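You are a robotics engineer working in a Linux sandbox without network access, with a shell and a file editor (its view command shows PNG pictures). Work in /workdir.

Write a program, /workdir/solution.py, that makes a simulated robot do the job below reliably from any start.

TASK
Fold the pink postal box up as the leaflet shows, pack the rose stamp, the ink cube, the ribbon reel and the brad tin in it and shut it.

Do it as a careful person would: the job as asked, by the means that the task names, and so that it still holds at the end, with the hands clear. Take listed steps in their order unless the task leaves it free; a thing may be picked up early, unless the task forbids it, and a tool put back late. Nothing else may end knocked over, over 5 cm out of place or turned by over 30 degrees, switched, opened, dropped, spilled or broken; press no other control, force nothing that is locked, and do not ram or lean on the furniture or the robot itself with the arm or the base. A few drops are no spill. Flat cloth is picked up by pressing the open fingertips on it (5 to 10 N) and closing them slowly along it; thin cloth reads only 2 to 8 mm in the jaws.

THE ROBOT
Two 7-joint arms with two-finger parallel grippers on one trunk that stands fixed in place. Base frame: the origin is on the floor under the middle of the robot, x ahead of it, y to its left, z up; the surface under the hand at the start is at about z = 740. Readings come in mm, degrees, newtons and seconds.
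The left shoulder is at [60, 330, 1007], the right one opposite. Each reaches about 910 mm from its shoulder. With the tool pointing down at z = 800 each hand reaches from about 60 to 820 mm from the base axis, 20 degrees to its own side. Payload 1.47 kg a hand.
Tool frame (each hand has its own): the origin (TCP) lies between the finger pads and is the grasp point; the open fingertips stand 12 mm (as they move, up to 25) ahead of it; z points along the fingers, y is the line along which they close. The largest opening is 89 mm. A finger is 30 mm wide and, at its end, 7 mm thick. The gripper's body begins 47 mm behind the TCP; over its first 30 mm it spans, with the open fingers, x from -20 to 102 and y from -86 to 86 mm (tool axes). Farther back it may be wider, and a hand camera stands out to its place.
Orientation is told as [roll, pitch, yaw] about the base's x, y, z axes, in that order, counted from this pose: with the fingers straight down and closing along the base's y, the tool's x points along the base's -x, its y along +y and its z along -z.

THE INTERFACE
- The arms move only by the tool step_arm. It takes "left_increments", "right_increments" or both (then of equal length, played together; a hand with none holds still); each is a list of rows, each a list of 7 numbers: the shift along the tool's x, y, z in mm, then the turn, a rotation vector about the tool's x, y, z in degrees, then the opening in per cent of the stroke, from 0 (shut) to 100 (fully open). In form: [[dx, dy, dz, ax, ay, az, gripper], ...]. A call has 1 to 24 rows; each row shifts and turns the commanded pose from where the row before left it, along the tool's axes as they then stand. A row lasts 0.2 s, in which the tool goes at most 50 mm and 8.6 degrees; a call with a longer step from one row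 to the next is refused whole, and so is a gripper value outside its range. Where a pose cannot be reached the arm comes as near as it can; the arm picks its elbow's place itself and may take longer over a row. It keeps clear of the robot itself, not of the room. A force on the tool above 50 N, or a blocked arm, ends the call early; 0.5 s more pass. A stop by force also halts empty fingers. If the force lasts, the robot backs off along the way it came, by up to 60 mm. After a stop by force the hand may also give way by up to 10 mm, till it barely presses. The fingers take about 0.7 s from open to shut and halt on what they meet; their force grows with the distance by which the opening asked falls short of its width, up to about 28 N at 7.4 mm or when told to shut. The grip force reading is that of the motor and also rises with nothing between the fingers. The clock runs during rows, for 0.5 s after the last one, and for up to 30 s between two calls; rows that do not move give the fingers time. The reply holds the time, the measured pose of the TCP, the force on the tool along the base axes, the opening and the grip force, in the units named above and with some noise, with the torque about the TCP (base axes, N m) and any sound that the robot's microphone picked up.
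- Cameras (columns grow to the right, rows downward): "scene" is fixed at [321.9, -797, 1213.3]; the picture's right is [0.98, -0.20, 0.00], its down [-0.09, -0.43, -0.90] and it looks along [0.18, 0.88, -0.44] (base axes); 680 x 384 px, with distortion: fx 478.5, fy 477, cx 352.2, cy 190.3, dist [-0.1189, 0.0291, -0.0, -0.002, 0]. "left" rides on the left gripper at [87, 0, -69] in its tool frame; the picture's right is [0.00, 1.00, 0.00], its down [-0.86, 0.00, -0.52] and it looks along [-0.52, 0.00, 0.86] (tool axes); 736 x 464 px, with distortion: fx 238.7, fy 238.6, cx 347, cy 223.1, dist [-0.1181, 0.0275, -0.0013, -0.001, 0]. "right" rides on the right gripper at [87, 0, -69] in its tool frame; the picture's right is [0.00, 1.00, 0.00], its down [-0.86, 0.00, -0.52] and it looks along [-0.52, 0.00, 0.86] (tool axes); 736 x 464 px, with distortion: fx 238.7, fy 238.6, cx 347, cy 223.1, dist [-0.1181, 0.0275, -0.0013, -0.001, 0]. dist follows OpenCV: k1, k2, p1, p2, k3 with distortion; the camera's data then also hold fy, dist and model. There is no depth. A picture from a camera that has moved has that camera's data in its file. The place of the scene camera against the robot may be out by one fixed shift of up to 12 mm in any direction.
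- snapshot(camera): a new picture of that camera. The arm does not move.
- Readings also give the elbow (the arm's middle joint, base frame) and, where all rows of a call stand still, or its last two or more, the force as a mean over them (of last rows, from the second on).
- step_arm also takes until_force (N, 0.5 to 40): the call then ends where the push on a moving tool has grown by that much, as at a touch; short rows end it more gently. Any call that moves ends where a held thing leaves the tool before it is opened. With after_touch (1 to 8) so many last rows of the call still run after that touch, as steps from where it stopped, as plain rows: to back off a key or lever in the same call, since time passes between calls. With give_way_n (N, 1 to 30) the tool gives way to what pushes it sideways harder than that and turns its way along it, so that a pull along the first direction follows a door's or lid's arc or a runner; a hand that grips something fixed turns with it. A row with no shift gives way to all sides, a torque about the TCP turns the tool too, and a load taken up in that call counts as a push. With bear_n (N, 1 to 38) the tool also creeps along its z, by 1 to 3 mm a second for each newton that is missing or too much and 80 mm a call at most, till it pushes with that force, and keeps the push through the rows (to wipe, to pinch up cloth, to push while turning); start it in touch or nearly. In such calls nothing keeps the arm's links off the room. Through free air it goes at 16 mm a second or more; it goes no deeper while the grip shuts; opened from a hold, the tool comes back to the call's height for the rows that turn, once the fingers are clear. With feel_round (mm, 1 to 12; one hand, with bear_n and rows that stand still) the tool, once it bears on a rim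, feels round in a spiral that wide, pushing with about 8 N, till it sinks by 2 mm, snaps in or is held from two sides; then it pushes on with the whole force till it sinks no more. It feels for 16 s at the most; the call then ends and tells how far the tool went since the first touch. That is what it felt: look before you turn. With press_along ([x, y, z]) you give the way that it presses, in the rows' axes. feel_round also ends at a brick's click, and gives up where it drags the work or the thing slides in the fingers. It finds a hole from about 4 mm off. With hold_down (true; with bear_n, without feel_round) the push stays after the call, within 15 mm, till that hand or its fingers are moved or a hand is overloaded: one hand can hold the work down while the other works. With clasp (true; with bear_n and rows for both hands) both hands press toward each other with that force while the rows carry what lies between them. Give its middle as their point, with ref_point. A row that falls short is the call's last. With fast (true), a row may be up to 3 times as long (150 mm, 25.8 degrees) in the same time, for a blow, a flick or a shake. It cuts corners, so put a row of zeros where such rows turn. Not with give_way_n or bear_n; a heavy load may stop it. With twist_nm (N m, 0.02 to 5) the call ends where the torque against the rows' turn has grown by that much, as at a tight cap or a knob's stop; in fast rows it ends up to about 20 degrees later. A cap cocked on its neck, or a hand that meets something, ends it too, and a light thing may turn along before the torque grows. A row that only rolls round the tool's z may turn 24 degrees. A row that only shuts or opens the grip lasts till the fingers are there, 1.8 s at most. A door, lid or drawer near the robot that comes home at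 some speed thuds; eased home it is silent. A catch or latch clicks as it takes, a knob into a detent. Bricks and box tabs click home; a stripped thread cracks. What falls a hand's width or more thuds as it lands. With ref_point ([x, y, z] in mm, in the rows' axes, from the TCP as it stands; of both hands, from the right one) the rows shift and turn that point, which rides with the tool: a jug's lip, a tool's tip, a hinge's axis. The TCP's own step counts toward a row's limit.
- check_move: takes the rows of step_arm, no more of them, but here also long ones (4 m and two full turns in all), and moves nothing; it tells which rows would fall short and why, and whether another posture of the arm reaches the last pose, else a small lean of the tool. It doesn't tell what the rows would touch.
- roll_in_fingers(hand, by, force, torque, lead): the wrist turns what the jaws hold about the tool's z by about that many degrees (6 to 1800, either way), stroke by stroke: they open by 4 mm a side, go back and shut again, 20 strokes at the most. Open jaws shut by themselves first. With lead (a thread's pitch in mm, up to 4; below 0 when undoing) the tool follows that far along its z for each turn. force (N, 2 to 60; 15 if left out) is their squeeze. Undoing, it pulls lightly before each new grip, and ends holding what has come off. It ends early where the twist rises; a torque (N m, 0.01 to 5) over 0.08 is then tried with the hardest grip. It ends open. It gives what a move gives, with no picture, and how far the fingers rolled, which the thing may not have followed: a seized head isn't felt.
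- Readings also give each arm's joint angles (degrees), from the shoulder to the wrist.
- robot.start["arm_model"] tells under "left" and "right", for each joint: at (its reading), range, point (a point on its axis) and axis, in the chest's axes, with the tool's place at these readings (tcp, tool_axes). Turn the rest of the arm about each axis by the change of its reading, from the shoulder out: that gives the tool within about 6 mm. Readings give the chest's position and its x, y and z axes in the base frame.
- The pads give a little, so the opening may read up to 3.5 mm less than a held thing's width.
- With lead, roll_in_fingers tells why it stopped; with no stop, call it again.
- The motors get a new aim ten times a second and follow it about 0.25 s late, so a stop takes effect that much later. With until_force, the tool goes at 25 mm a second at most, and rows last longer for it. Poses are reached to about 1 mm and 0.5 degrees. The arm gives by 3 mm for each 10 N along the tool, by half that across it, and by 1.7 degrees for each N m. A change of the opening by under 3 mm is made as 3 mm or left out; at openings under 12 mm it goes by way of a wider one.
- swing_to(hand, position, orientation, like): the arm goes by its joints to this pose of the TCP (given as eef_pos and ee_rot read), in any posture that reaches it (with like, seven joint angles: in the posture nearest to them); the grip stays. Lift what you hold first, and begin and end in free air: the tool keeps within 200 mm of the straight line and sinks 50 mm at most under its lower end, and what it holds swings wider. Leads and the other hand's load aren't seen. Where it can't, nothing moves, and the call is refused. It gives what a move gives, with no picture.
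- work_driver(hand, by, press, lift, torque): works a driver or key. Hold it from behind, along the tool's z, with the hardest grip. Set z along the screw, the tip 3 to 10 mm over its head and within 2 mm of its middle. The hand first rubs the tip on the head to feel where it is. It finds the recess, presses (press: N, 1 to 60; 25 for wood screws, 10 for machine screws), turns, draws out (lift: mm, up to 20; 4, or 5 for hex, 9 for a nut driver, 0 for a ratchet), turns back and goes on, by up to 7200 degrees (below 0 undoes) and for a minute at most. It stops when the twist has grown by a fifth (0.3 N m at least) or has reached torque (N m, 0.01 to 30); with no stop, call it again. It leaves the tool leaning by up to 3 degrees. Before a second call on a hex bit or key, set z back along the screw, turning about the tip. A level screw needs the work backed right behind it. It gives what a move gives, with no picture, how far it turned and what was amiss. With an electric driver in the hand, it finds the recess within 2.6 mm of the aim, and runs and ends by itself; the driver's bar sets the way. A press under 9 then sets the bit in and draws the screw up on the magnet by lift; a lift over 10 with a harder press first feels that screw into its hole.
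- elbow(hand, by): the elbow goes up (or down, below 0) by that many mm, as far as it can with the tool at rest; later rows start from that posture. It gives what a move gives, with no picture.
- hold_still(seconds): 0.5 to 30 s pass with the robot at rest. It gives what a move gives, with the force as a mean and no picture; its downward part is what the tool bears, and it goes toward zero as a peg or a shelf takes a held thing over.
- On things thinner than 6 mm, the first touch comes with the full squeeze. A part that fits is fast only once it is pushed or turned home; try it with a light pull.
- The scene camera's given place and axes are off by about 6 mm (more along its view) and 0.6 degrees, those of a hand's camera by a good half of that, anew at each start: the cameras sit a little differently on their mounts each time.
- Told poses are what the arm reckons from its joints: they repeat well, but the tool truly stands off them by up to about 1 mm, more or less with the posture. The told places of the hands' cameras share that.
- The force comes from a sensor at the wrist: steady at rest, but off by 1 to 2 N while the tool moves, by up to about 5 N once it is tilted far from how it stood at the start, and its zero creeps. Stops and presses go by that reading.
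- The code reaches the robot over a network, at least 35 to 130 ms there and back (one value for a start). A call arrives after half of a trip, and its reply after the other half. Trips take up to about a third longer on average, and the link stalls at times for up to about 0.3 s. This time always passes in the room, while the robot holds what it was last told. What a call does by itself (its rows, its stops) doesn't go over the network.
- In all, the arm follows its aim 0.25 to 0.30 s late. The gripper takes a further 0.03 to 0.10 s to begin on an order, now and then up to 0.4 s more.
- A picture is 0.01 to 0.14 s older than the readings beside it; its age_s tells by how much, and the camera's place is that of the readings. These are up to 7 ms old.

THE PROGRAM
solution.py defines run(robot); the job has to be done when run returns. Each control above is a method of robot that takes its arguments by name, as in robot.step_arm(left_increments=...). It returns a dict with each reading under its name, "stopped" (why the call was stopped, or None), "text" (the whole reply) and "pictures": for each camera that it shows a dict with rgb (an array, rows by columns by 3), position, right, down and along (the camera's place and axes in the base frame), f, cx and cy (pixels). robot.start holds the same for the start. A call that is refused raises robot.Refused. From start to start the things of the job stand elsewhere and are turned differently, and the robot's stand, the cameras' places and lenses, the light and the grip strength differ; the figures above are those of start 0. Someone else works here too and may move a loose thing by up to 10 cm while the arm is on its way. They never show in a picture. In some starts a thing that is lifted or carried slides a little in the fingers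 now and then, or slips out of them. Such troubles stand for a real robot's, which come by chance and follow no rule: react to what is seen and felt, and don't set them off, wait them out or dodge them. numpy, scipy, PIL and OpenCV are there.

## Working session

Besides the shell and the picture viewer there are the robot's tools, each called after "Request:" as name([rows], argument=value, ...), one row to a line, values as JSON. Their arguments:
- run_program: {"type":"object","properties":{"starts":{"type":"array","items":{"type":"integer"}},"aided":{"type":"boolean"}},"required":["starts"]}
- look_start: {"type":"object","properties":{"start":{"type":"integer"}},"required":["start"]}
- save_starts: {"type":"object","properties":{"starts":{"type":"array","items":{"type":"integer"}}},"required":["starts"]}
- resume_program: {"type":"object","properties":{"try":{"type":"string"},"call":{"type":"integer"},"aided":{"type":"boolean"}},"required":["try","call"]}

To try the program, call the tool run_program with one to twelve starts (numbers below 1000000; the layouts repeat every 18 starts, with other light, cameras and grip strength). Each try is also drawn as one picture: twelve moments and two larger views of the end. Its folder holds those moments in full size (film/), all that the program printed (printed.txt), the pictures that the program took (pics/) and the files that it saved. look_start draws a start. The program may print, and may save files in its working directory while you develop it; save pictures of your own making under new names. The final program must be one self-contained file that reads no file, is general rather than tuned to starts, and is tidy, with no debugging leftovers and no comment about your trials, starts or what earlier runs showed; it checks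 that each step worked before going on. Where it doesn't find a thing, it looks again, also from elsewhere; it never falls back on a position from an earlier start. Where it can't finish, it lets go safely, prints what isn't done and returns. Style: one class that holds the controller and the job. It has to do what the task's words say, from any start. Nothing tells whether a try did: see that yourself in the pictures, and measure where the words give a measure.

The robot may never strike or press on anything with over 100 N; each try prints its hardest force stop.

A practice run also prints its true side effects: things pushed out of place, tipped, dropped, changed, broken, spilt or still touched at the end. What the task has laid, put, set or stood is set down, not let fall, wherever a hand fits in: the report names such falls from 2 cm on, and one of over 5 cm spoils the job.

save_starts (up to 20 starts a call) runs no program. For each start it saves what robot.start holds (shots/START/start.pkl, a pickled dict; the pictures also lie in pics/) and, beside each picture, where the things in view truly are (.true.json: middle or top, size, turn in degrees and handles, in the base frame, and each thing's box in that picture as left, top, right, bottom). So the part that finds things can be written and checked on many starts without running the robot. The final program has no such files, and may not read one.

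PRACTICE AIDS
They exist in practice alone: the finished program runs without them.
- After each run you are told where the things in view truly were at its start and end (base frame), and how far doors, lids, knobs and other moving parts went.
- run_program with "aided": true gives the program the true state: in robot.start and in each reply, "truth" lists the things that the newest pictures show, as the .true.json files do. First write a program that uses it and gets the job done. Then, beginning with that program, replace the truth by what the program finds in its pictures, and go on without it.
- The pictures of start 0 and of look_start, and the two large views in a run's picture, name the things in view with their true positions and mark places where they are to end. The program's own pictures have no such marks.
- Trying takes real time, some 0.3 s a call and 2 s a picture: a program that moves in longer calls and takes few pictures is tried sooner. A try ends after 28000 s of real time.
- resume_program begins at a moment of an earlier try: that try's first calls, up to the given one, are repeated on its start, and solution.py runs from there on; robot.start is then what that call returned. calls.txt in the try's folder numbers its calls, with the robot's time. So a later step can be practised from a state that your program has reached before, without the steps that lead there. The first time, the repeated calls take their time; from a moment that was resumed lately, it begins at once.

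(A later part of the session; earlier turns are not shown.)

```bash
cd /workdir; echo ---e_ab; cat dev/e_ab.py; echo ---e_shut; cat dev/e_shut.py; echo ---048; diff <(cat dev/base.py) runs/048_start17/solution.py | grep '^>' | cut -c3- | tail -50; echo ---056; diff <(cat dev/base.py) runs/056_start17/solution.py | grep '^>' | cut -c3-; echo ---057; diff <(cat dev/base.py) runs/057_start17/solution.py | grep '^>' | cut -c3-
```

```text
---e_ab
def job(b, robot, F, K):
    c = b.T['pink postal box']['centre']; amax = {439: 152, 452: 160}.get(round(c[0]), 168)
    R = b.tool(-90); R0_ = b.tool(0)
    b.play({F: [b.W(F, [0, 25, 120], b.tool(0, (0, 40)), 0)], K: [b.W(K, [-150, -40, 120], R, 0)]})
    b.hold(F, (0, 25), 1)
    for sx in (-1, 1):
        b.locate()
        if sx > 0: b.path(K, [[-120, -100, 90], [120, -100, 90]], R)
        for k in range(3):
            b.lift(K, (81.5 * sx, -35), (sx, 0), 51, R); b.locate()
            if b.sweep(K, (81.5 * sx, -48), (sx, 0), 51, R, amax, 5): break
        else: return
        b.log('SIDE', K)
    for sx in (1, -1):
        b.locate(); b.ear(K, sx, -1, 160, 4, b.tool(0, (0, -10))); b.log('EAR', K)
    b.locate(); b.hold(K, (0, -40), -1, high=90); b.release(F, 90)
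    for sx in (1, -1):
        b.locate(); b.ear(F, sx, 1, 155, 4, b.tool(0, (0, 10)), True); b.log('EAR', F)
    b.go(F, [-100, 130, 100], R0_); b.go(F, [0, 190, 80], R0_)
    b.locate(F)
    b.lift(F, (0, 136), (0, 1), 51.5, R0_, N=13, top=53, k=5.5)
    b.log('FRONT', F); b.locate()
    b.front(F)
    b.still(F, 2, g=40); b.rel(F, [0, 0, 90]); b.log('END', F, cam='all')
---e_shut
def pack(b, h, name, spot, yaw, y0):
    b.truth('scene'); t = b.T[name]; p = b.B.T @ (V(*t['centre']) - b.o); w = t['size'][1]
    iy = t['yaw'] - np.degrees(np.arctan2(b.B[1, 0], b.B[0, 0]))
    gy = y0 if name in ('ribbon reel', 'brad tin') else y0 + (iy - y0 + 90) % 180 - 90
    R = b.tool(gy); g = (w + 24) / .887
    b.path(h, [[*b.tip(h)[:2], 200], [*p[:2], 200], [*p[:2], 130]], R, g)
    b.truth(h); p = b.B.T @ (V(*b.T[name]['centre']) - b.o)
    b.path(h, [[*p[:2], 60], [*p[:2], 5]], R, g)
    b.still(h, 2, g=(w - 8) / .887)
    b.rel(h, [0, 0, 195]); R = b.tool(yaw)
    b.path(h, [[*spot, 200], [*spot, 30], [*spot, 12], [*spot, 8.5]], R)
    b.still(h, 2, g=(w + 7) / .887); b.rel(h, [0, 0, 190]); b.log('put', h, cam=h)
    print(b.B.T @ (V(*b.T[name]['centre']) - b.o))
def job(b, robot, F, K):
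    b.mute = ['ear', 'front', 'inner', 'top']
    b.locate(F); b.path(F, [[0, 230, 180]], b.tool(120), 0); b.path(F, [[0, 200, 160]], b.tool(180), 0)
    b.locate(); RF = b.tool(180, (0, 50)); up = V(0, 7, 0)
    b.path(F, [[0, 160, 110], [0, 95, 40], [0, 83.5, 40]], RF, 0, up)
    def lid(A, s, lean, g=0):
        H, e, n = lidf(min(A, 89), max(0, A - 89)); R = b.tool(-180, (0, -lean)); half = g * .887 / 2
        tips = [V(0, -half - d, 0) for d in ((0, 7) if g else (-7, 7))]
        ref = max(tips, key=lambda r: (R @ r) @ n)
        return b.W(K, H + e * s - n * 1.5, R, g, ref)
    b.play({K: [lid(25, 260, 30), lid(18, 220, 60), lid(18, 135, 60)]}); b.log('under', K, cam='all'); print(b.last[F + '_joint angles'], b.last[K + '_joint angles'])
    b.play({K: [lid(A, np.interp(A, [30, 60, 115], [135, 130, 62]), np.interp(A, [30, 70, 120], [60, 65, 50])) for A in range(25, 116, 6)]}); b.log('115', K, cam='all')
    def back(A):
        H, e, n = lidf(89, A - 89); P = H + e * np.interp(A, [115, 155], [62, 66]) - n * 1.5
        d = P - V(0, -83.5 - np.interp(A, [115, 155], [14, 0]), 38); gap = np.linalg.norm(d)
        return b.W(K, P, b.tool(-180, (0, -np.degrees(np.arctan2(d[2], d[1])))), gap / .887, (0, -gap / 2, 0))
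    b.play({K: [lid(118, 62, 52, g) for g in (20, 40, 60, 80)] + [back(121)]}); b.log('121', K, cam='all')
    for As in [(125, 129, 133, 137), (141, 145, 150, 155)]:
        st = b.play({K: [back(A) for A in As]}, until_force=10); b.log(f'{As[-1]}', K, cam='all')
        if st: return
    def flap(A, f, r=25, off=0):
        H, e, n = lidf(89, A - 89); c, m = cs(f)
        return b.W(F, H + e * 152.9 + (e * c + n * m) * r + (e * m - n * c) * (1.5 + off), b.tool(180, (0, 22)), 0, up)
    b.play({F: [b.W(F, [0, 125, 60], RF, 0, up), b.W(F, [0, 125, 100], b.tool(180, (0, 30)), 0, up), flap(155, 55, 30, 15)]}); b.log('F up', F, cam='all')
    b.play({F: [b.loaded(F, flap(155, f), Y * (f - 60) / 9) for f in (65, 75, 85, 93, 101)]}); b.log('tucked', F, cam='all')
    As = (158, 161, 164, 167)
    st = b.play({F: [b.loaded(F, flap(A, 101), Y * 4.5) for A in As], K: [back(A) for A in As]}, until_force=12); b.log('167', F, cam='all')
    b.rel(F, [0, 10, 6]); b.rel(F, [0, 20, 40]); b.log('F off', F, cam='all')
    st = b.play({K: [back(A) for A in (170, 173, 176, 179, 181)]}, until_force=12); b.wait(3); b.log('181', K, cam='all')
    b.rel(K, [0, -8, 10]); b.rel(K, [0, -40, 60]); b.log('K off', K, cam='all'); b.wait(10); b.log('later', K, cam='all')
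---048
def job(b, robot, F, K):
    b.mute = ['ear', 'front', 'inner', 'top', 'side']
    Z = V(0, 0, 1); X = V(1, 0, 0)
    b.locate(K)
    RK = b.tool(-180, (0, -45)); RF = b.tool(0)
    b.play({F: [b.W(F, [-30, 78.3, 30], RF, 35), b.W(F, [0, 78.3, 22], RF, 35)], K: [b.W(K, [0, -200, 150], b.tool(-135, (0, -20)), 0), b.W(K, [0, -370, 70], RK, 0)]})
    b.still(F, 3, g=0); b.log('pinch', F)
    def tilt(a):
        T = rv([1, 0, 0], -a); return b.W(F, V(0, 83, 0) + T @ V(0, -4.7, 22), T @ RF, 0)
    b.play({F: [tilt(a) for a in (3, 6, 9, 11)]}); b.log('tilt', F, cam=K)
    b.path(K, [[0, -360, 28], [0, -300, 28]], RK); b.log('under', K)
    b.play({F: [tilt(a) for a in (7, 3, 0)] + [b.loaded(F, tilt(0), Z * 10)]}); b.log('down', F, cam=K)
    def back(A, rho=220):
        c, n = cs(A); d = 1.5 + 7 * abs(cs(A - 45)[0])
        return b.W(K, [0, -81.5 - rho * c - d * n, 1.5 + rho * n - d * c], RK, 0)
    b.play({K: [back(A) for A in (18, 28, 38, 48, 58, 68, 78, 86, 92, 96)]}); b.wait(2); b.log('96', K, cam='all')
    b.play({K: [back(A) for A in (86, 74, 62, 50, 42)]}); b.log('rest', K, cam='all')
    A = 53; H, e, n = lidf(A, 0)
    def wing(sx, w, s, g):
        c, m = cs(w); rad = X * sx * c + n * m
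        return b.W(K, H + X * sx * 77 + e * s + rad * 30, axes(rad, -e), g)
    b.play({K: [back(42, 280), wing(1, 0, 225, 60)]})
    for sx in (1, -1):
        if sx < 0: b.play({K: [wing(1, 55, 235, 60), b.W(K, H + e * 235 + n * 30, axes(n, -e), 60), wing(-1, 45, 235, 60), wing(-1, 0, 225, 60)]})
        b.play({K: [wing(sx, 0, 105, 60)]}, step=30); b.log('around', K, cam=K); b.still(K, 4, g=0); b.log('pinch', K)
        b.play({K: [wing(sx, w, 105, 0) for w in range(8, 49, 8)]}); b.log('48', K, cam='scene'); print(b.last[K + '_moment'])
        b.play({K: [wing(sx, w, 105, 0) for w in range(56, 97, 8)]}); b.log('96', K, cam='scene'); print(b.last[K + '_moment'], b.last[K + '_joint angles'])
        b.play({K: [wing(sx, w, 105, 0) for w in range(88, 55, -8)]}); b.still(K, 3, g=30)
        b.play({K: [wing(sx, 55, 225, 30)]}); b.log('WING', K, cam=K)
    def flap(A, phi, r, g):
        H, e, n = lidf(A, 0); c, m = cs(phi); rad = e * c + n * m
        return b.W(K, H + e * 152.9 + rad * r, axes(X, -rad), g)
    b.play({K: [b.W(K, H + e * 235 + n * 15, axes(n, -e), 60), flap(A, 0, 80, 60)]})
    b.play({K: [flap(A, 0, 10, 60)]}, step=30); b.log('around', K, cam=K); b.still(K, 4, g=0); b.log('pinch', K)
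    b.play({K: [flap(A - 28 * f, 104 * f, 10, 0) for f in np.linspace(0, 1, 11)[1:]]}); b.log('104', K, cam='all'); print(b.last[K + '_joint angles'])
    b.play({K: [flap(25 + 30 * f, 104 - 45 * f, 10, 0) for f in np.linspace(0, 1, 7)[1:]]}); b.still(K, 3, g=30)
    b.play({K: [flap(55, 59, 80, 30)]}); b.log('FLAP', K, cam='all')
    b.still(F, 2, g=35); b.go(F, [0, 78.3, 90], RF); b.log('free', F, cam='all')
---056
def job(b, robot, F, K):
    b.mute = ['ear', 'front', 'inner', 'top', 'side']
    b.locate(K); b.g[F] = 0
    A = 35; H, e, n = lidf(A, 0)
    def wing(sx, w, s, g, r=30):
        c, m = cs(w); rad = X * sx * c + n * m
        return b.W(K, H + X * sx * 77 + e * s + rad * r, axes(rad, -e), g)
    arc = lambda sx, a, c, s, r: b.play({K: [wing(sx, w, s, 0, r) for w in np.linspace(a, c, int(abs(c - a) / 8) + 2)[1:]]})
    b.rel(K, [0, -60, -10]); b.rel(K, [0, -70, 70]); b.play({K: [wing(1, 0, 225, 60)]})
    b.play({K: [wing(1, 0, 118, 60, 38)]}, step=30); w0 = 0
    for hold in (0, 0, 5, 20, 60):
        b.still(K, 4, g=0); arc(1, w0, 110, 118, 38)
        for _ in range(2 * (hold > 0)): b.wait(hold / 2)
        b.log(f'max {hold}', K, cam=K); print(b.last[K + '_moment']); w0 = 66
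        arc(1, 110, w0, 118, 38); b.still(K, 4, g=45); b.log('  rest', K, cam=K)
    b.wait(15); b.log('  later', K, cam=K)
    b.play({K: [wing(1, 66, 235, 45, 38), b.W(K, H + e * 235 + n * 30, axes(n, -e), 60), wing(-1, 45, 235, 60), wing(-1, 0, 225, 60, 42)]})
    b.play({K: [wing(-1, 0, 120, 60, 42)]}, step=30); b.still(K, 4, g=0); w0 = 0
    for w in (110, 125, 140, 150):
        arc(-1, w0, w, 120, 42); w0 = w; b.log(f'at {w}', K, cam='all')
    b.wait(10); arc(-1, 150, 90, 120, 42); b.still(K, 4, g=45); b.log('  rest', K, cam='all')
---057
def job(b, robot, F, K):
    b.mute = ['ear', 'front', 'inner', 'top']
    b.locate(K); b.g[F] = 0
    A = 35; H, e, n = lidf(A, 0)
    def wing(sx, w, s, g, r=30):
        c, m = cs(w); rad = X * sx * c + n * m
        return b.W(K, H + X * sx * 77 + e * s + rad * r, axes(rad, -e), g)
    arc = lambda sx, a, c, s, r: b.play({K: [wing(sx, w, s, 0, r) for w in np.linspace(a, c, int(abs(c - a) / 8) + 2)[1:]]})
    b.play({K: [wing(-1, 90, 235, 45, 42), wing(1, 64, 235, 45, 44), wing(1, 64, 120, 45, 44)]}); b.still(K, 4, g=0)
    arc(1, 64, 154, 120, 44); b.wait(6); b.log('154', K, cam='all'); arc(1, 154, 92, 120, 44); b.still(K, 3, g=35)
    b.play({K: [wing(1, 92, 235, 35, 44)]}); b.log('WING', K, cam='all')
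    def flap(A, phi, r, g):
        H, e, n = lidf(A, 0); c, m = cs(phi); rad = e * c + n * m
        return b.W(K, H + e * 152.9 + rad * r, axes(X, -rad), g)
    b.play({K: [b.W(K, H + e * 235 + n * 15, axes(n, -e), 60), flap(A, -10, 80, 70)]})
    b.play({K: [flap(A, -10, 10, 70)]}, step=30); b.still(K, 4, g=0); b.log('pinch', K, cam=K)
    b.play({K: [flap(A - 17 * f, -10 + 125 * f, 10, 0) for f in np.linspace(0, 1, 14)[1:]]}); b.wait(4); b.log('115', K, cam='all')
    b.play({K: [flap(18 + 15 * f, 115 - 48 * f, 10, 0) for f in np.linspace(0, 1, 7)[1:]]}); b.still(K, 3, g=30)
    b.play({K: [flap(33, 67, 80, 30)]}); b.log('FLAP', K, cam='all')
    b.still(F, 2, g=35); b.go(F, [0, 78.3, 100], b.tool(0)); b.log('free', F, cam='all')
    b.play({F: [b.W(F, [-40, 130, 130], b.tool(y)) for y in (90, 180, 270)], K: [b.W(K, [0, -260, 230], b.tool(-135), 60), b.W(K, [30, -370, 200], b.tool(-90, (15, -50)), 100)]})
    RF = b.tool(270, (0, 38)); b.locate(F)
    v = lambda A, xo=100, s=90: vee(b, K, min(A, 89), max(0, A - 89), xo, s)
    b.play({F: [b.W(F, [-81.5, 100, 120], RF, 35), b.W(F, [-81.5, 37, 40], RF, 35)], K: [v(20, s=215), v(20, s=170), v(20)]})
    b.still(F, 3, g=0); b.play({F: [b.bearing(F, Z * 8)]}); b.log('pinch', F, cam='all')
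    b.play({K: [v(A) for A in range(27, 126, 7)]}); b.log('125', K, cam='all')
    st = b.play({K: [v(A) for A in (129, 133, 137)]}, until_force=8); b.log('137', K, cam='all')
    if st: return
    b.still(F, 2, g=30); b.path(F, [[-81.5, 65, 76], [-81.5, 130, 110]], RF); b.log('F off', F, cam='all')
    st = b.play({K: [v(A) for A in (141, 145, 150, 155)]}, until_force=8); b.log('155', K, cam='all')
```

```bash
cd /workdir; echo ---037;  diff <(cat dev/base.py) runs/037_start17/solution.py | grep '^>' | cut -c3- | tail -30; cat runs/037_start17/printed.txt; echo ---035; diff <(cat dev/base.py) runs/035_start17/solution.py | grep '^>' | cut -c3- | tail -12; cat runs/035_start17/printed.txt; echo ---029; cat runs/029_start17/printed.txt; cat dev/cam.py dev/arm.py
```

```text
---037
            return s.loaded(h, at(t - r + (r - .7) * c, z + r * n), (out * c + Z * n) * N + (out * n - Z * c) * T)
        s.play({h: [s.loaded(h, at(t, z), out * N * .7 + Z * 3), s.loaded(h, at(t - .7, z), out * N + Z * 3)] + [arc(a) for a in np.linspace(0, top, int(top / 7.5) + 1)[1:]], o: [s.bearing(o, -out * N * x + Z * 30) for x in (.3, .45)]}); s.log(' lift', h, ref)
        s.play({h: [at(t + 7, r * cs(top)[1] - 4), at(t + 7, 7)], o: [s.bearing(o, Z * 30)]})
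    def sweep(s, h, hinge, out, r, R, amax, hold, deep=9, back=55, r2=None):
        def P(a, lead):
            c, n = cs(a)
            if a <= 90: return at(r * c + 1.5 * n - lead, max(2.5, 1.5 + r * n - np.interp(a, [0, 40, 90], [6, 7, deep])))
            q = np.interp(a, [90, 110], [r - deep, r2])
            return at(q * c + (1.5 - lead) * n, 1.5 + q * n - (1.5 - lead) * c)
        lead = lambda a: np.interp(a, [6, 30, 60], [4, 6, 2])
        s.play({h: [at(r + 5, 3)] + [P(a, lead(a)) for a in [10, 20, 30, 40, 50]]}); s.log(' half', h, ref)
        if s.force(h) @ out < 1.5: return False
        s.play({h: [P(a, lead(a)) for a in [62, 75, 90, *np.linspace(90, amax, int((amax - 90) / 12) + 2)[1:]]]})
        s.wait(hold); s.log(' held', h, ref)
        s.play({h: [P(a, 0) for a in [*np.linspace(amax, 105, 4)[1:], 98, 92, 86, 80, 70]] + [at(r * cs(70)[0] + 6, 75)]})
def job(b, robot, F, K):
    b.locate(F); b.mute = ['back ear', 'front ear']; s = b; o = K; h = F; Z = V(0, 0, 1)
    Rk = s.tool(-90, (0, -20)); b.g[F] = 9 / .887
    def rep(t): s.log(t, o); print('   ', s.last[h + '_grip_width'], s.last[h + '_finger_force'], s.tip(h), s.news())
    for z, f in [(55, 20), (54, 32)]:
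        s.play({o: [s.loaded(o, s.W(o, [58, 76, z], Rk, 0), Z * f)] * 2})
    rep('k')
    for d in (4, 3, 2):
        s.rel(h, [0, 0, -d]); rep('down')
    s.rel(h, [0, 0, 7])
    for w in (13, 10.2, 13.5, 10.5, 0):
        s.still(h, 3, g=w / .887); rep(f'ask {w}')
    s.rel(o, [0, -20, 60]); s.log(' k off', h); print(s.news())
    s.still(h, 2, g=45); s.log(' open', h); print(s.news())
    b.log('END', F, cam='all')
k t152 r tip[57.3 74.8 55.2] F[-2.4 -1.6 30. ] w0.0 oF[ 1.2  1.7 -0.5] | fw=90 iw=109 ls=88 rs=92 wt=71 box 414,24,742 -171 t0
    9.9 2.4 [-29.3  78.8  22.6] 
down t153 r tip[57.3 74.7 55.2] F[-2.2 -1.7 29.9] w0.0 oF[0.2 3.1 4.9] | fw=90 iw=108 ls=88 rs=92 wt=72 box 414,24,742 -171 t0
    9.9 3.4 [-29.2  78.5  20.2] 
down t154 r tip[57.3 73.5 53.4] F[-1.7 -2.5 27.7] w0.0 oF[0.3 3.5 3.9] | fw=90 iw=91 ls=89 rs=92 wt=89 box 415,24,742 -171 t0
    9.6 2.5 [-29.3  78.5  16.4] heard=click, click
down t155 r tip[57.3 73.5 53.3] F[-0.9 -2.  27.1] w0.0 oF[0.4 2.8 3.5] | fw=90 iw=90 ls=89 rs=92 wt=90 box 415,24,742 -171 t0
    9.6 2.4 [-28.9  78.4  14.3] 
ask 13 t157 r tip[57.4 74.  53.2] F[-0.7 -1.2 26.5] w0.0 oF[0.  0.3 0.2] | fw=90 iw=89 ls=89 rs=91 wt=92 box 414,24,742 -171 t0
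    13.4 0.1 [-29.2  78.4  20.4] 
ask 10.2 t158 r tip[57.4 74.  53.1] F[-0.6 -1.1 26.2] w0.0 oF[ 0.2  0.6 -0.1] | fw=90 iw=88 ls=90 rs=91 wt=93 box 414,24,742 -171 t0
    10.2 0.3 [-29.6  78.6  20.5] 
ask 13.5 t159 r tip[57.4 74.  52.9] F[-0.4 -1.  26. ] w0.0 oF[-0.1 -0.1 -0.1] | fw=90 iw=87 ls=90 rs=91 wt=94 box 414,24,742 -171 t0
    13.4 0.0 [-28.9  78.1  20.5] 
ask 10.5 t160 r tip[57.4 74.  52.9] F[-0.5 -0.9 26. ] w0.0 oF[0.8 1.  0. ] | fw=90 iw=86 ls=90 rs=91 wt=94 box 414,24,742 -171 t0
    10.9 0.1 [-29.1  78.5  20.7] 
ask 0 t162 r tip[57.4 73.9 52.9] F[-0.6 -1.2 26. ] w0.0 oF[0.8 2.  0.2] | fw=90 iw=86 ls=90 rs=91 wt=94 box 414,24,742 -171 t0
    9.6 28.0 [-29.   78.9  20.6] 
 k off t163 l tip[-29.   78.1  20.7] F[ 0.2  0.3 -0.2] w9.6 oF[-0.1  0.6  0.4] | fw=90 iw=86 ls=90 rs=91 wt=94 box 414,24,742 -171 t0

 open t165 l tip[-29.1  78.3  20.5] F[-0.2  0.2  0.2] w40.3 oF[-0.   0.6  0.5] | fw=90 iw=86 ls=90 rs=91 wt=93 box 414,23,741 -171 t0

END t165 l tip[-29.1  78.3  20.5] F[-0.2  0.2  0.2] w40.3 oF[-0.   0.6  0.5] | fw=90 iw=86 ls=90 rs=91 wt=93 box 414,23,741 -171 t0
---035
        lead = lambda a: np.interp(a, [6, 30, 60], [4, 6, 2])
        s.play({h: [at(r + 5, 3)] + [P(a, lead(a)) for a in [10, 20, 30, 40, 50]]}); s.log(' half', h, ref)
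        if s.force(h) @ out < 1.5: return False
        s.play({h: [P(a, lead(a)) for a in [62, 75, 90, *np.linspace(90, amax, int((amax - 90) / 12) + 2)[1:]]]})
        s.wait(hold); s.log(' held', h, ref)
        s.play({h: [P(a, 0) for a in [*np.linspace(amax, 105, 4)[1:], 98, 92, 86, 80, 70]] + [at(r * cs(70)[0] + 6, 75)]})
def job(b, robot, F, K):
    b.locate(F); b.mute = ['back ear']
    b.lift(F, (-30, 136), (0, 1), 51.5, b.tool(0), N=10, top=76, k=4)
    b.locate()
    b.front(F)
    b.log('END', F, cam='all')
 edge z-0.2 t54.4 z-0.5 [-9.2 18.3 23.8]
 lift t123 l tip[-30.2 150.   51.1] F[-0.6  5.4  9.7] w0.0 oF[-0.  -4.8 30.9] | iw=68 lfe=88 ls=87 rfe=89 rs=92 wt=9 box 414,24,741 -171 t0
 curl t126 l tip[-29.5 144.4  19.6] F[1.3 5.7 1.4] w0.0 oF[-0.  -0.2 30. ] | fw=4 iw=78 lfe=88 ls=87 rfe=89 rs=92 wt=13 box 414,24,741 -171 t0
 up t128 l tip[-29.6  89.9  68.6] F[0.1 2.  0.4] w0.0 oF[ 0.3  0.4 29.5] | fw=68 iw=58 lfe=88 ls=87 rfe=89 rs=92 wt=8 box 414,24,741 -171 t0
 over t130 l tip[-30.3  43.5  74. ] F[0.1 2.  1.6] w0.0 oF[ 0.1  0.1 29.9] | fw=90 iw=64 lfe=90 ls=87 rfe=90 rs=92 wt=10 box 414,24,741 -171 t0
 open t131 l tip[-30.1  73.1  74.5] F[ 1.1 -0.2  2.7] w44.8 oF[-0.  -0.2 29.9] | fw=84 iw=72 lfe=89 ls=87 rfe=90 rs=92 wt=10 box 414,24,741 -171 t0
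 roll 95 t132 l tip[-30.4  70.2  61.7] F[ 1.3 -0.5  3. ] w48.0 oF[ 0.1 -0.1 29.9] | fw=86 iw=85 lfe=89 ls=87 rfe=90 rs=92 wt=12 box 414,24,741 -171 t0
 roll 115 t133 l tip[-30.2  70.4  50.1] F[-0.1 -0.3  2.8] w43.2 oF[-0.  -0.2 29.9] | fw=86 iw=102 lfe=89 ls=87 rfe=90 rs=92 wt=12 box 414,24,741 -171 t0
 roll 135 t134 l tip[-29.6  69.7  40.5] F[ 0.5 -0.1  3.1] w31.4 oF[ 0.1  0.1 29.8] | fw=89 iw=120 lfe=90 ls=87 rfe=90 rs=92 wt=11 box 414,24,741 -171 t0
 roll 155 t136 l tip[-29.3  72.2  34.8] F[-0.4 -0.5  8.8] w21.8 oF[ 0.2 -0.  29.9] | fw=90 iw=132 lfe=90 ls=87 rfe=90 rs=92 wt=15 box 414,24,741 -171 t0
 near t137 l tip[-29.6  73.4  32.2] F[-1.7  2.8 14.5] w18.9 oF[-0.2 -0.5 30.1] | fw=90 iw=131 lfe=90 ls=88 rfe=90 rs=92 wt=25 box 414,24,741 -171 t0
 k t144 r tip[57.5 78.3 63.1] F[0.1 0.7 0.5] w0.0 oF[ 0.7 -0.5  5.4] | fw=90 iw=127 lfe=90 ls=88 rfe=90 rs=92 wt=34 box 414,23,741 -171 t0
 press 8 t146 r tip[57.3 76.4 58.4] F[ 0.4 -0.5  8.4] w0.0 oF[ 0.2 -0.2  5.8] | fw=90 iw=127 lfe=90 ls=88 rfe=90 rs=92 wt=38 box 414,23,742 -171 t0
16.0 
 press 16 t148 r tip[57.3 76.  57.8] F[ 0.2 -1.1 15.9] w0.0 oF[-0.3  0.8  5.1] | fw=90 iw=124 lfe=90 ls=88 rfe=90 rs=92 wt=46 box 414,23,742 -171 t0
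14.1 
 press 22 t148 r tip[57.3 75.7 57.3] F[-0.  -0.7 20.8] w0.0 oF[1.4 0.8 3.3] | bw=-1 fw=90 iw=122 lfe=90 ls=89 rfe=90 rs=92 wt=52 box 414,23,742 -171 t0
12.2 
STOP stopped in row 2 (left hand): the held thing left the tool; the commanded pose is now the measured one
stopped t150 l tip[-29.5  78.7  22.6] F[0.4 0.6 0. ] w9.6 oF[-0.3 -0.6  2.3] | fw=90 iw=111 lfe=90 ls=88 rfe=90 rs=92 wt=68 box 414,24,742 -171 t0
stopped t150 r tip[57.4 74.4 56. ] F[-0.3 -0.6  2.3] w0.0 oF[0.4 0.6 0. ] | fw=90 iw=111 lfe=90 ls=88 rfe=90 rs=92 wt=68 box 414,24,742 -171 t0
---029
hold t8 l tip[-0.9 25.2  5. ] F[ 0.9 -1.9 32.8] w0.0 oF[-0.1  0.   0. ] |  box 415,24,741 -171 t0
 edge z-0.7 t50.0 z-0.7 [-3.9 -0.3  1.8]
 lift t16 r tip[-123.5  -35.4   24.4] F[-10.4   0.6   0.9] w0.0 oF[ 6.9 -1.2 30.8] | rs=30 box 415,24,741 -171 t0
 half t18 r tip[-115.4  -48.3   32.5] F[-6.4 -0.   0.5] w0.0 oF[ 1.  -1.7 32.7] | rs=47 box 415,24,741 -171 t0
 held t27 r tip[-41.8 -46.9  15.1] F[-0.2 -0.6 12.4] w0.0 oF[ 1.  -1.7 32.5] | rbe=-73 rfe=-73 rs=159 box 415,24,741 -171 t0
SIDE t29 r tip[-112.7  -47.9   74.9] F[0.1 0.1 0. ] w0.0 oF[ 0.6 -1.2 33. ] | rbe=-39 rfe=-39 rs=92 box 415,24,741 -171 t0
 edge z-1.3 t50.4 z-1.4 [ 4.4 -0.3  5.5]
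 lift t40 r tip[123.9 -36.   20.7] F[13.2 -0.6  1.6] w0.0 oF[-5.8 -0.5 35.3] | ls=26 rbe=-39 rfe=-39 rs=92 box 414,24,741 -171 t0
 half t43 r tip[114.6 -48.3  33.6] F[ 4.7  0.6 -0.1] w0.0 oF[-0.3 -0.5 33.4] | ls=49 rbe=-39 rfe=-39 rs=92 box 414,24,741 -171 t0
 held t51 r tip[ 48.7 -46.   17.3] F[ 1.1 -1.  14. ] w0.0 oF[-0.4 -0.3 33.2] | lbe=-44 lfe=-44 ls=151 rbe=-39 rfe=-39 rs=92 box 414,24,741 -171 t0
SIDE t53 r tip[111.4 -47.6  74.3] F[ 0.   0.3 -0.1] w0.0 oF[-0.5 -0.2 33.6] | lbe=-18 lfe=-18 ls=87 rbe=-39 rfe=-39 rs=92 box 414,24,741 -171 t0
 held t65 r tip[ 54.7 -51.9  18.3] F[-0.3  0.5  0.5] w0.0 oF[-0.6 -0.3 33.6] | lbe=157 lfe=-18 ls=78 rbe=-39 rfe=-39 rs=92 box 414,24,741 -171 t0
EAR t67 r tip[  60.8 -110.8   80.2] F[0.2 0.5 0.2] w0.0 oF[-0.6 -0.2 33.5] | lbe=91 lfe=-18 ls=78 rfe=-39 rs=92 box 414,24,741 -171 t0
 held t76 r tip[-54.  -51.7  18.6] F[ 0.4 -0.2  0. ] w0.0 oF[-0.6 -0.1 33.8] | lbe=91 lfe=-18 ls=78 rbe=158 rfe=-39 rs=84 box 414,24,741 -171 t0
EAR t78 r tip[ -60.  -110.    79.9] F[0.2 0.5 0.2] w0.0 oF[-0.8 -0.5 33.7] | lbe=91 lfe=-18 ls=78 rbe=91 rfe=-39 rs=84 box 414,24,741 -171 t0
hold t87 r tip[  0.4 -40.2   5.1] F[ 0.2  1.2 32.9] w0.0 oF[1.  0.7 2. ] | lbe=91 lfe=-18 ls=78 rbe=91 rfe=-39 rs=84 box 414,24,741 -171 t0
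 held t96 l tip[51.  53.9 17.5] F[-0.8  0.   0.1] w0.0 oF[ 0.2  1.3 33. ] | lbe=91 lfe=152 ls=82 rbe=91 rs=84 box 414,24,741 -171 t0
EAR t100 l tip[112.8  59.6  79.4] F[ 0.2  0.2 -0.1] w0.0 oF[ 0.3  1.5 32.7] | lbe=91 lfe=88 ls=87 rbe=91 rs=84 box 414,24,741 -171 t0
 held t110 l tip[-51.6  53.8  18.1] F[0.3 0.7 0. ] w0.0 oF[ 0.3  1.3 33. ] | lbe=91 lfe=88 ls=87 rbe=91 rfe=154 rs=86 box 414,24,741 -171 t0
EAR t113 l tip[-112.2   59.2   78.8] F[-0.  -0.2 -0.1] w0.0 oF[ 0.4  1.  32.8] | lbe=91 lfe=88 ls=87 rbe=91 rfe=89 rs=92 box 414,24,741 -171 t0
 edge z-0.4 t51.7 z-0.1 [-0.6  9.1 10.1]
 lift t123 l tip[  0.9 165.2  40.8] F[-0.1 10.2  9. ] w0.0 oF[ 1.7 -3.8 31.9] | iw=43 lbe=91 lfe=88 ls=87 rbe=91 rfe=89 rs=92 wt=12 box 414,24,741 -171 t0
FRONT t124 l tip[  0.3 201.    6. ] F[ 0.3  0.4 -0.1] w0.0 oF[-1.3 -1.2 36.3] | iw=17 lbe=91 lfe=88 ls=87 rbe=91 rfe=89 rs=92 box 414,24,741 -171 t0
 up t127 l tip[-0.8 83.3 87.5] F[0.4 1.7 1. ] w0.0 oF[-2.8 -6.7 37.9] | fw=58 iw=56 lbe=91 lfe=88 ls=87 rbe=91 rfe=89 rs=92 wt=9 box 415,21,741 -171 t0
 roll 45 t128 l tip[-0.2 53.2 86.1] F[-0.5  1.1  1.8] w0.0 oF[-2.3 -6.3 37.5] | fw=73 iw=61 lbe=91 lfe=88 ls=87 rbe=91 rfe=89 rs=92 wt=10 box 415,21,741 -171 t0
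 roll 75 t129 l tip[-0.2 43.  70.4] F[0.3 0.6 2.5] w0.0 oF[-2.4 -6.1 37.6] | fw=74 iw=78 lbe=91 lfe=88 ls=87 rbe=91 rfe=89 rs=92 wt=13 box 415,21,741 -171 t0
 open t130 l tip[-0.1 72.6 69.9] F[-0.2  0.5  2. ] w44.8 oF[-2.1 -5.8 36.9] | fw=75 iw=80 lbe=91 lfe=88 ls=87 rbe=91 rfe=89 rs=92 wt=12 box 415,21,741 -171 t0
 roll 95 t132 l tip[-0.2 70.6 57.2] F[0.  0.3 2. ] w47.7 oF[-2.4 -6.3 37.6] | fw=77 iw=94 lbe=91 lfe=88 ls=87 rbe=91 rfe=89 rs=92 wt=12 box 415,21,741 -171 t0
 roll 115 t133 l tip[-0.2 70.3 46.8] F[0.7 0.5 3.1] w42.9 oF[-2.2 -6.3 37.6] | fw=78 iw=107 lbe=91 lfe=88 ls=87 rbe=91 rfe=89 rs=92 wt=11 box 415,21,741 -171 t0
 roll 135 t134 l tip[-0.4 69.3 36.1] F[ 0.6 -1.   2.9] w31.4 oF[-2.2 -5.9 37.7] | fw=86 iw=124 lbe=91 lfe=89 ls=89 rbe=91 rfe=90 rs=92 wt=11 box 415,21,741 -171 t0
 roll 155 t135 l tip[-0.1 70.5 29.2] F[-0.  -2.8  5. ] w20.8 oF[-2.1 -5.8 37.7] | fw=90 iw=138 lbe=91 lfe=90 ls=90 rbe=91 rfe=90 rs=92 wt=12 box 415,21,741 -171 t0
 near t136 l tip[ 0.1 71.2 27.5] F[-4.8 -0.8 16. ] w17.9 oF[-1.7 -5.5 37.1] | fw=90 iw=136 lbe=91 lfe=90 ls=90 rbe=91 rfe=90 rs=92 wt=21 box 415,21,741 -171 t0
 shut t137 l tip[ 0.  72.8 25.1] F[-3.6 -2.6 15.4] w14.7 oF[-1.7 -5.4 37. ] | fw=91 iw=132 lbe=91 lfe=90 ls=90 rbe=91 rfe=90 rs=92 wt=34 box 415,21,741 -171 t0
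['left_mean force', 'right_mean force', "left joints allow a turn about the tool's z of"] t: 137.3
left_eef_pos: [402.6, 95.9, 790.1]
left_ee_rot: [-0.1, -0.1, 8.7]
left_wrist_force: [-3.2, -3.1, 15.4]
left_mean force: [-3.52, -3.2, 16.67]
left_moment: [0.03, 0.14, 0.03]
left_grip_width: 1
END t141 l tip[  0.   77.2 109.5] F[ 0.6 -0.3  0.1] w35.2 oF[-0.8 -3.9 37.1] | fw=50 iw=75 lbe=91 lfe=88 ls=87 rbe=91 rfe=89 rs=92 wt=18 box 415,21,741 -171 t0
import numpy as np, cv2, json
def load(prefix):
    c = json.load(open(prefix + '.json')); c = {k: (np.array(v) if isinstance(v, list) else v) for k, v in c.items()}
    c['rgb'] = cv2.imread(prefix + '.png')[:, :, ::-1].copy(); return c
def K(c): return np.array([[c['f'], 0, c['cx']], [0, c.get('fy', c['f']), c['cy']], [0, 0, 1.0]])
def A(c): return np.array([c['right'], c['down'], c['along']], float)
def ray(c, uv):
    n = cv2.undistortPointsIter(np.array(uv, float).reshape(-1, 1, 2), K(c), np.array(c['dist'], float), None, None, (3, 50, 1e-8)).reshape(-1, 2)
    d = np.c_[n, np.ones(len(n))] @ A(c)
    return d / np.linalg.norm(d, axis=1)[:, None]
def proj(c, P):
    q = (np.asarray(P, float) - c['position']) @ A(c).T
    x, y = q[..., 0] / q[..., 2], q[..., 1] / q[..., 2]
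    k1, k2, p1, p2, k3 = c['dist']; r2 = x * x + y * y
    f = 1 + k1 * r2 + k2 * r2 ** 2 + k3 * r2 ** 3
    u = c['f'] * (x * f + 2 * p1 * x * y + p2 * (r2 + 2 * x * x)) + c['cx']
    v = c['fy'] * (y * f + p1 * (r2 + 2 * y * y) + 2 * p2 * x * y) + c['cy']
    bad = q[..., 2] < 1
    return np.stack([np.where(bad, -1e4, u), np.where(bad, -1e4, v)], -1)
def tri(cs, uvs):
    M = np.zeros((3, 3)); b = np.zeros(3)
    for c, uv in zip(cs, uvs):
        d = ray(c, uv)[0]; Q = np.eye(3) - np.outer(d, d); M += Q; b += Q @ c['position']
    return np.linalg.solve(M, b)
def ortho(c, o, ex, ey, w, h, res):
    u, v = np.meshgrid(np.arange(int(w / res)) * res, np.arange(int(h / res)) * res)
    P = np.array(o) + u[..., None] * np.array(ex) + v[..., None] * np.array(ey)
    m = proj(c, P).astype(np.float32)
    return cv2.remap(c['rgb'], m[..., 0], m[..., 1], cv2.INTER_CUBIC)
import numpy as np, pickle
from scipy.spatial.transform import Rotation as Rot
M = pickle.load(open('/workdir/shots/0/start.pkl','rb'))['arm_model']
def fk(h, q):
    m = M[h]; R = np.eye(3); t = np.array([0, 0, 1007.0]); P = []; A = []
    for a, p, q0, qi in zip(m['axis'], m['point'], m['at'], q):
        a = R @ np.array(a); p = R @ np.array(p) + t
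        D = Rot.from_rotvec(a * np.radians(qi - q0)).as_matrix()
        R = D @ R; t = D @ (t - p) + p; P.append(p); A.append(a)
    return R @ np.array(m['tcp']) + t, R @ np.array(m['tool_axes']).T, np.array(P), np.array(A)
```

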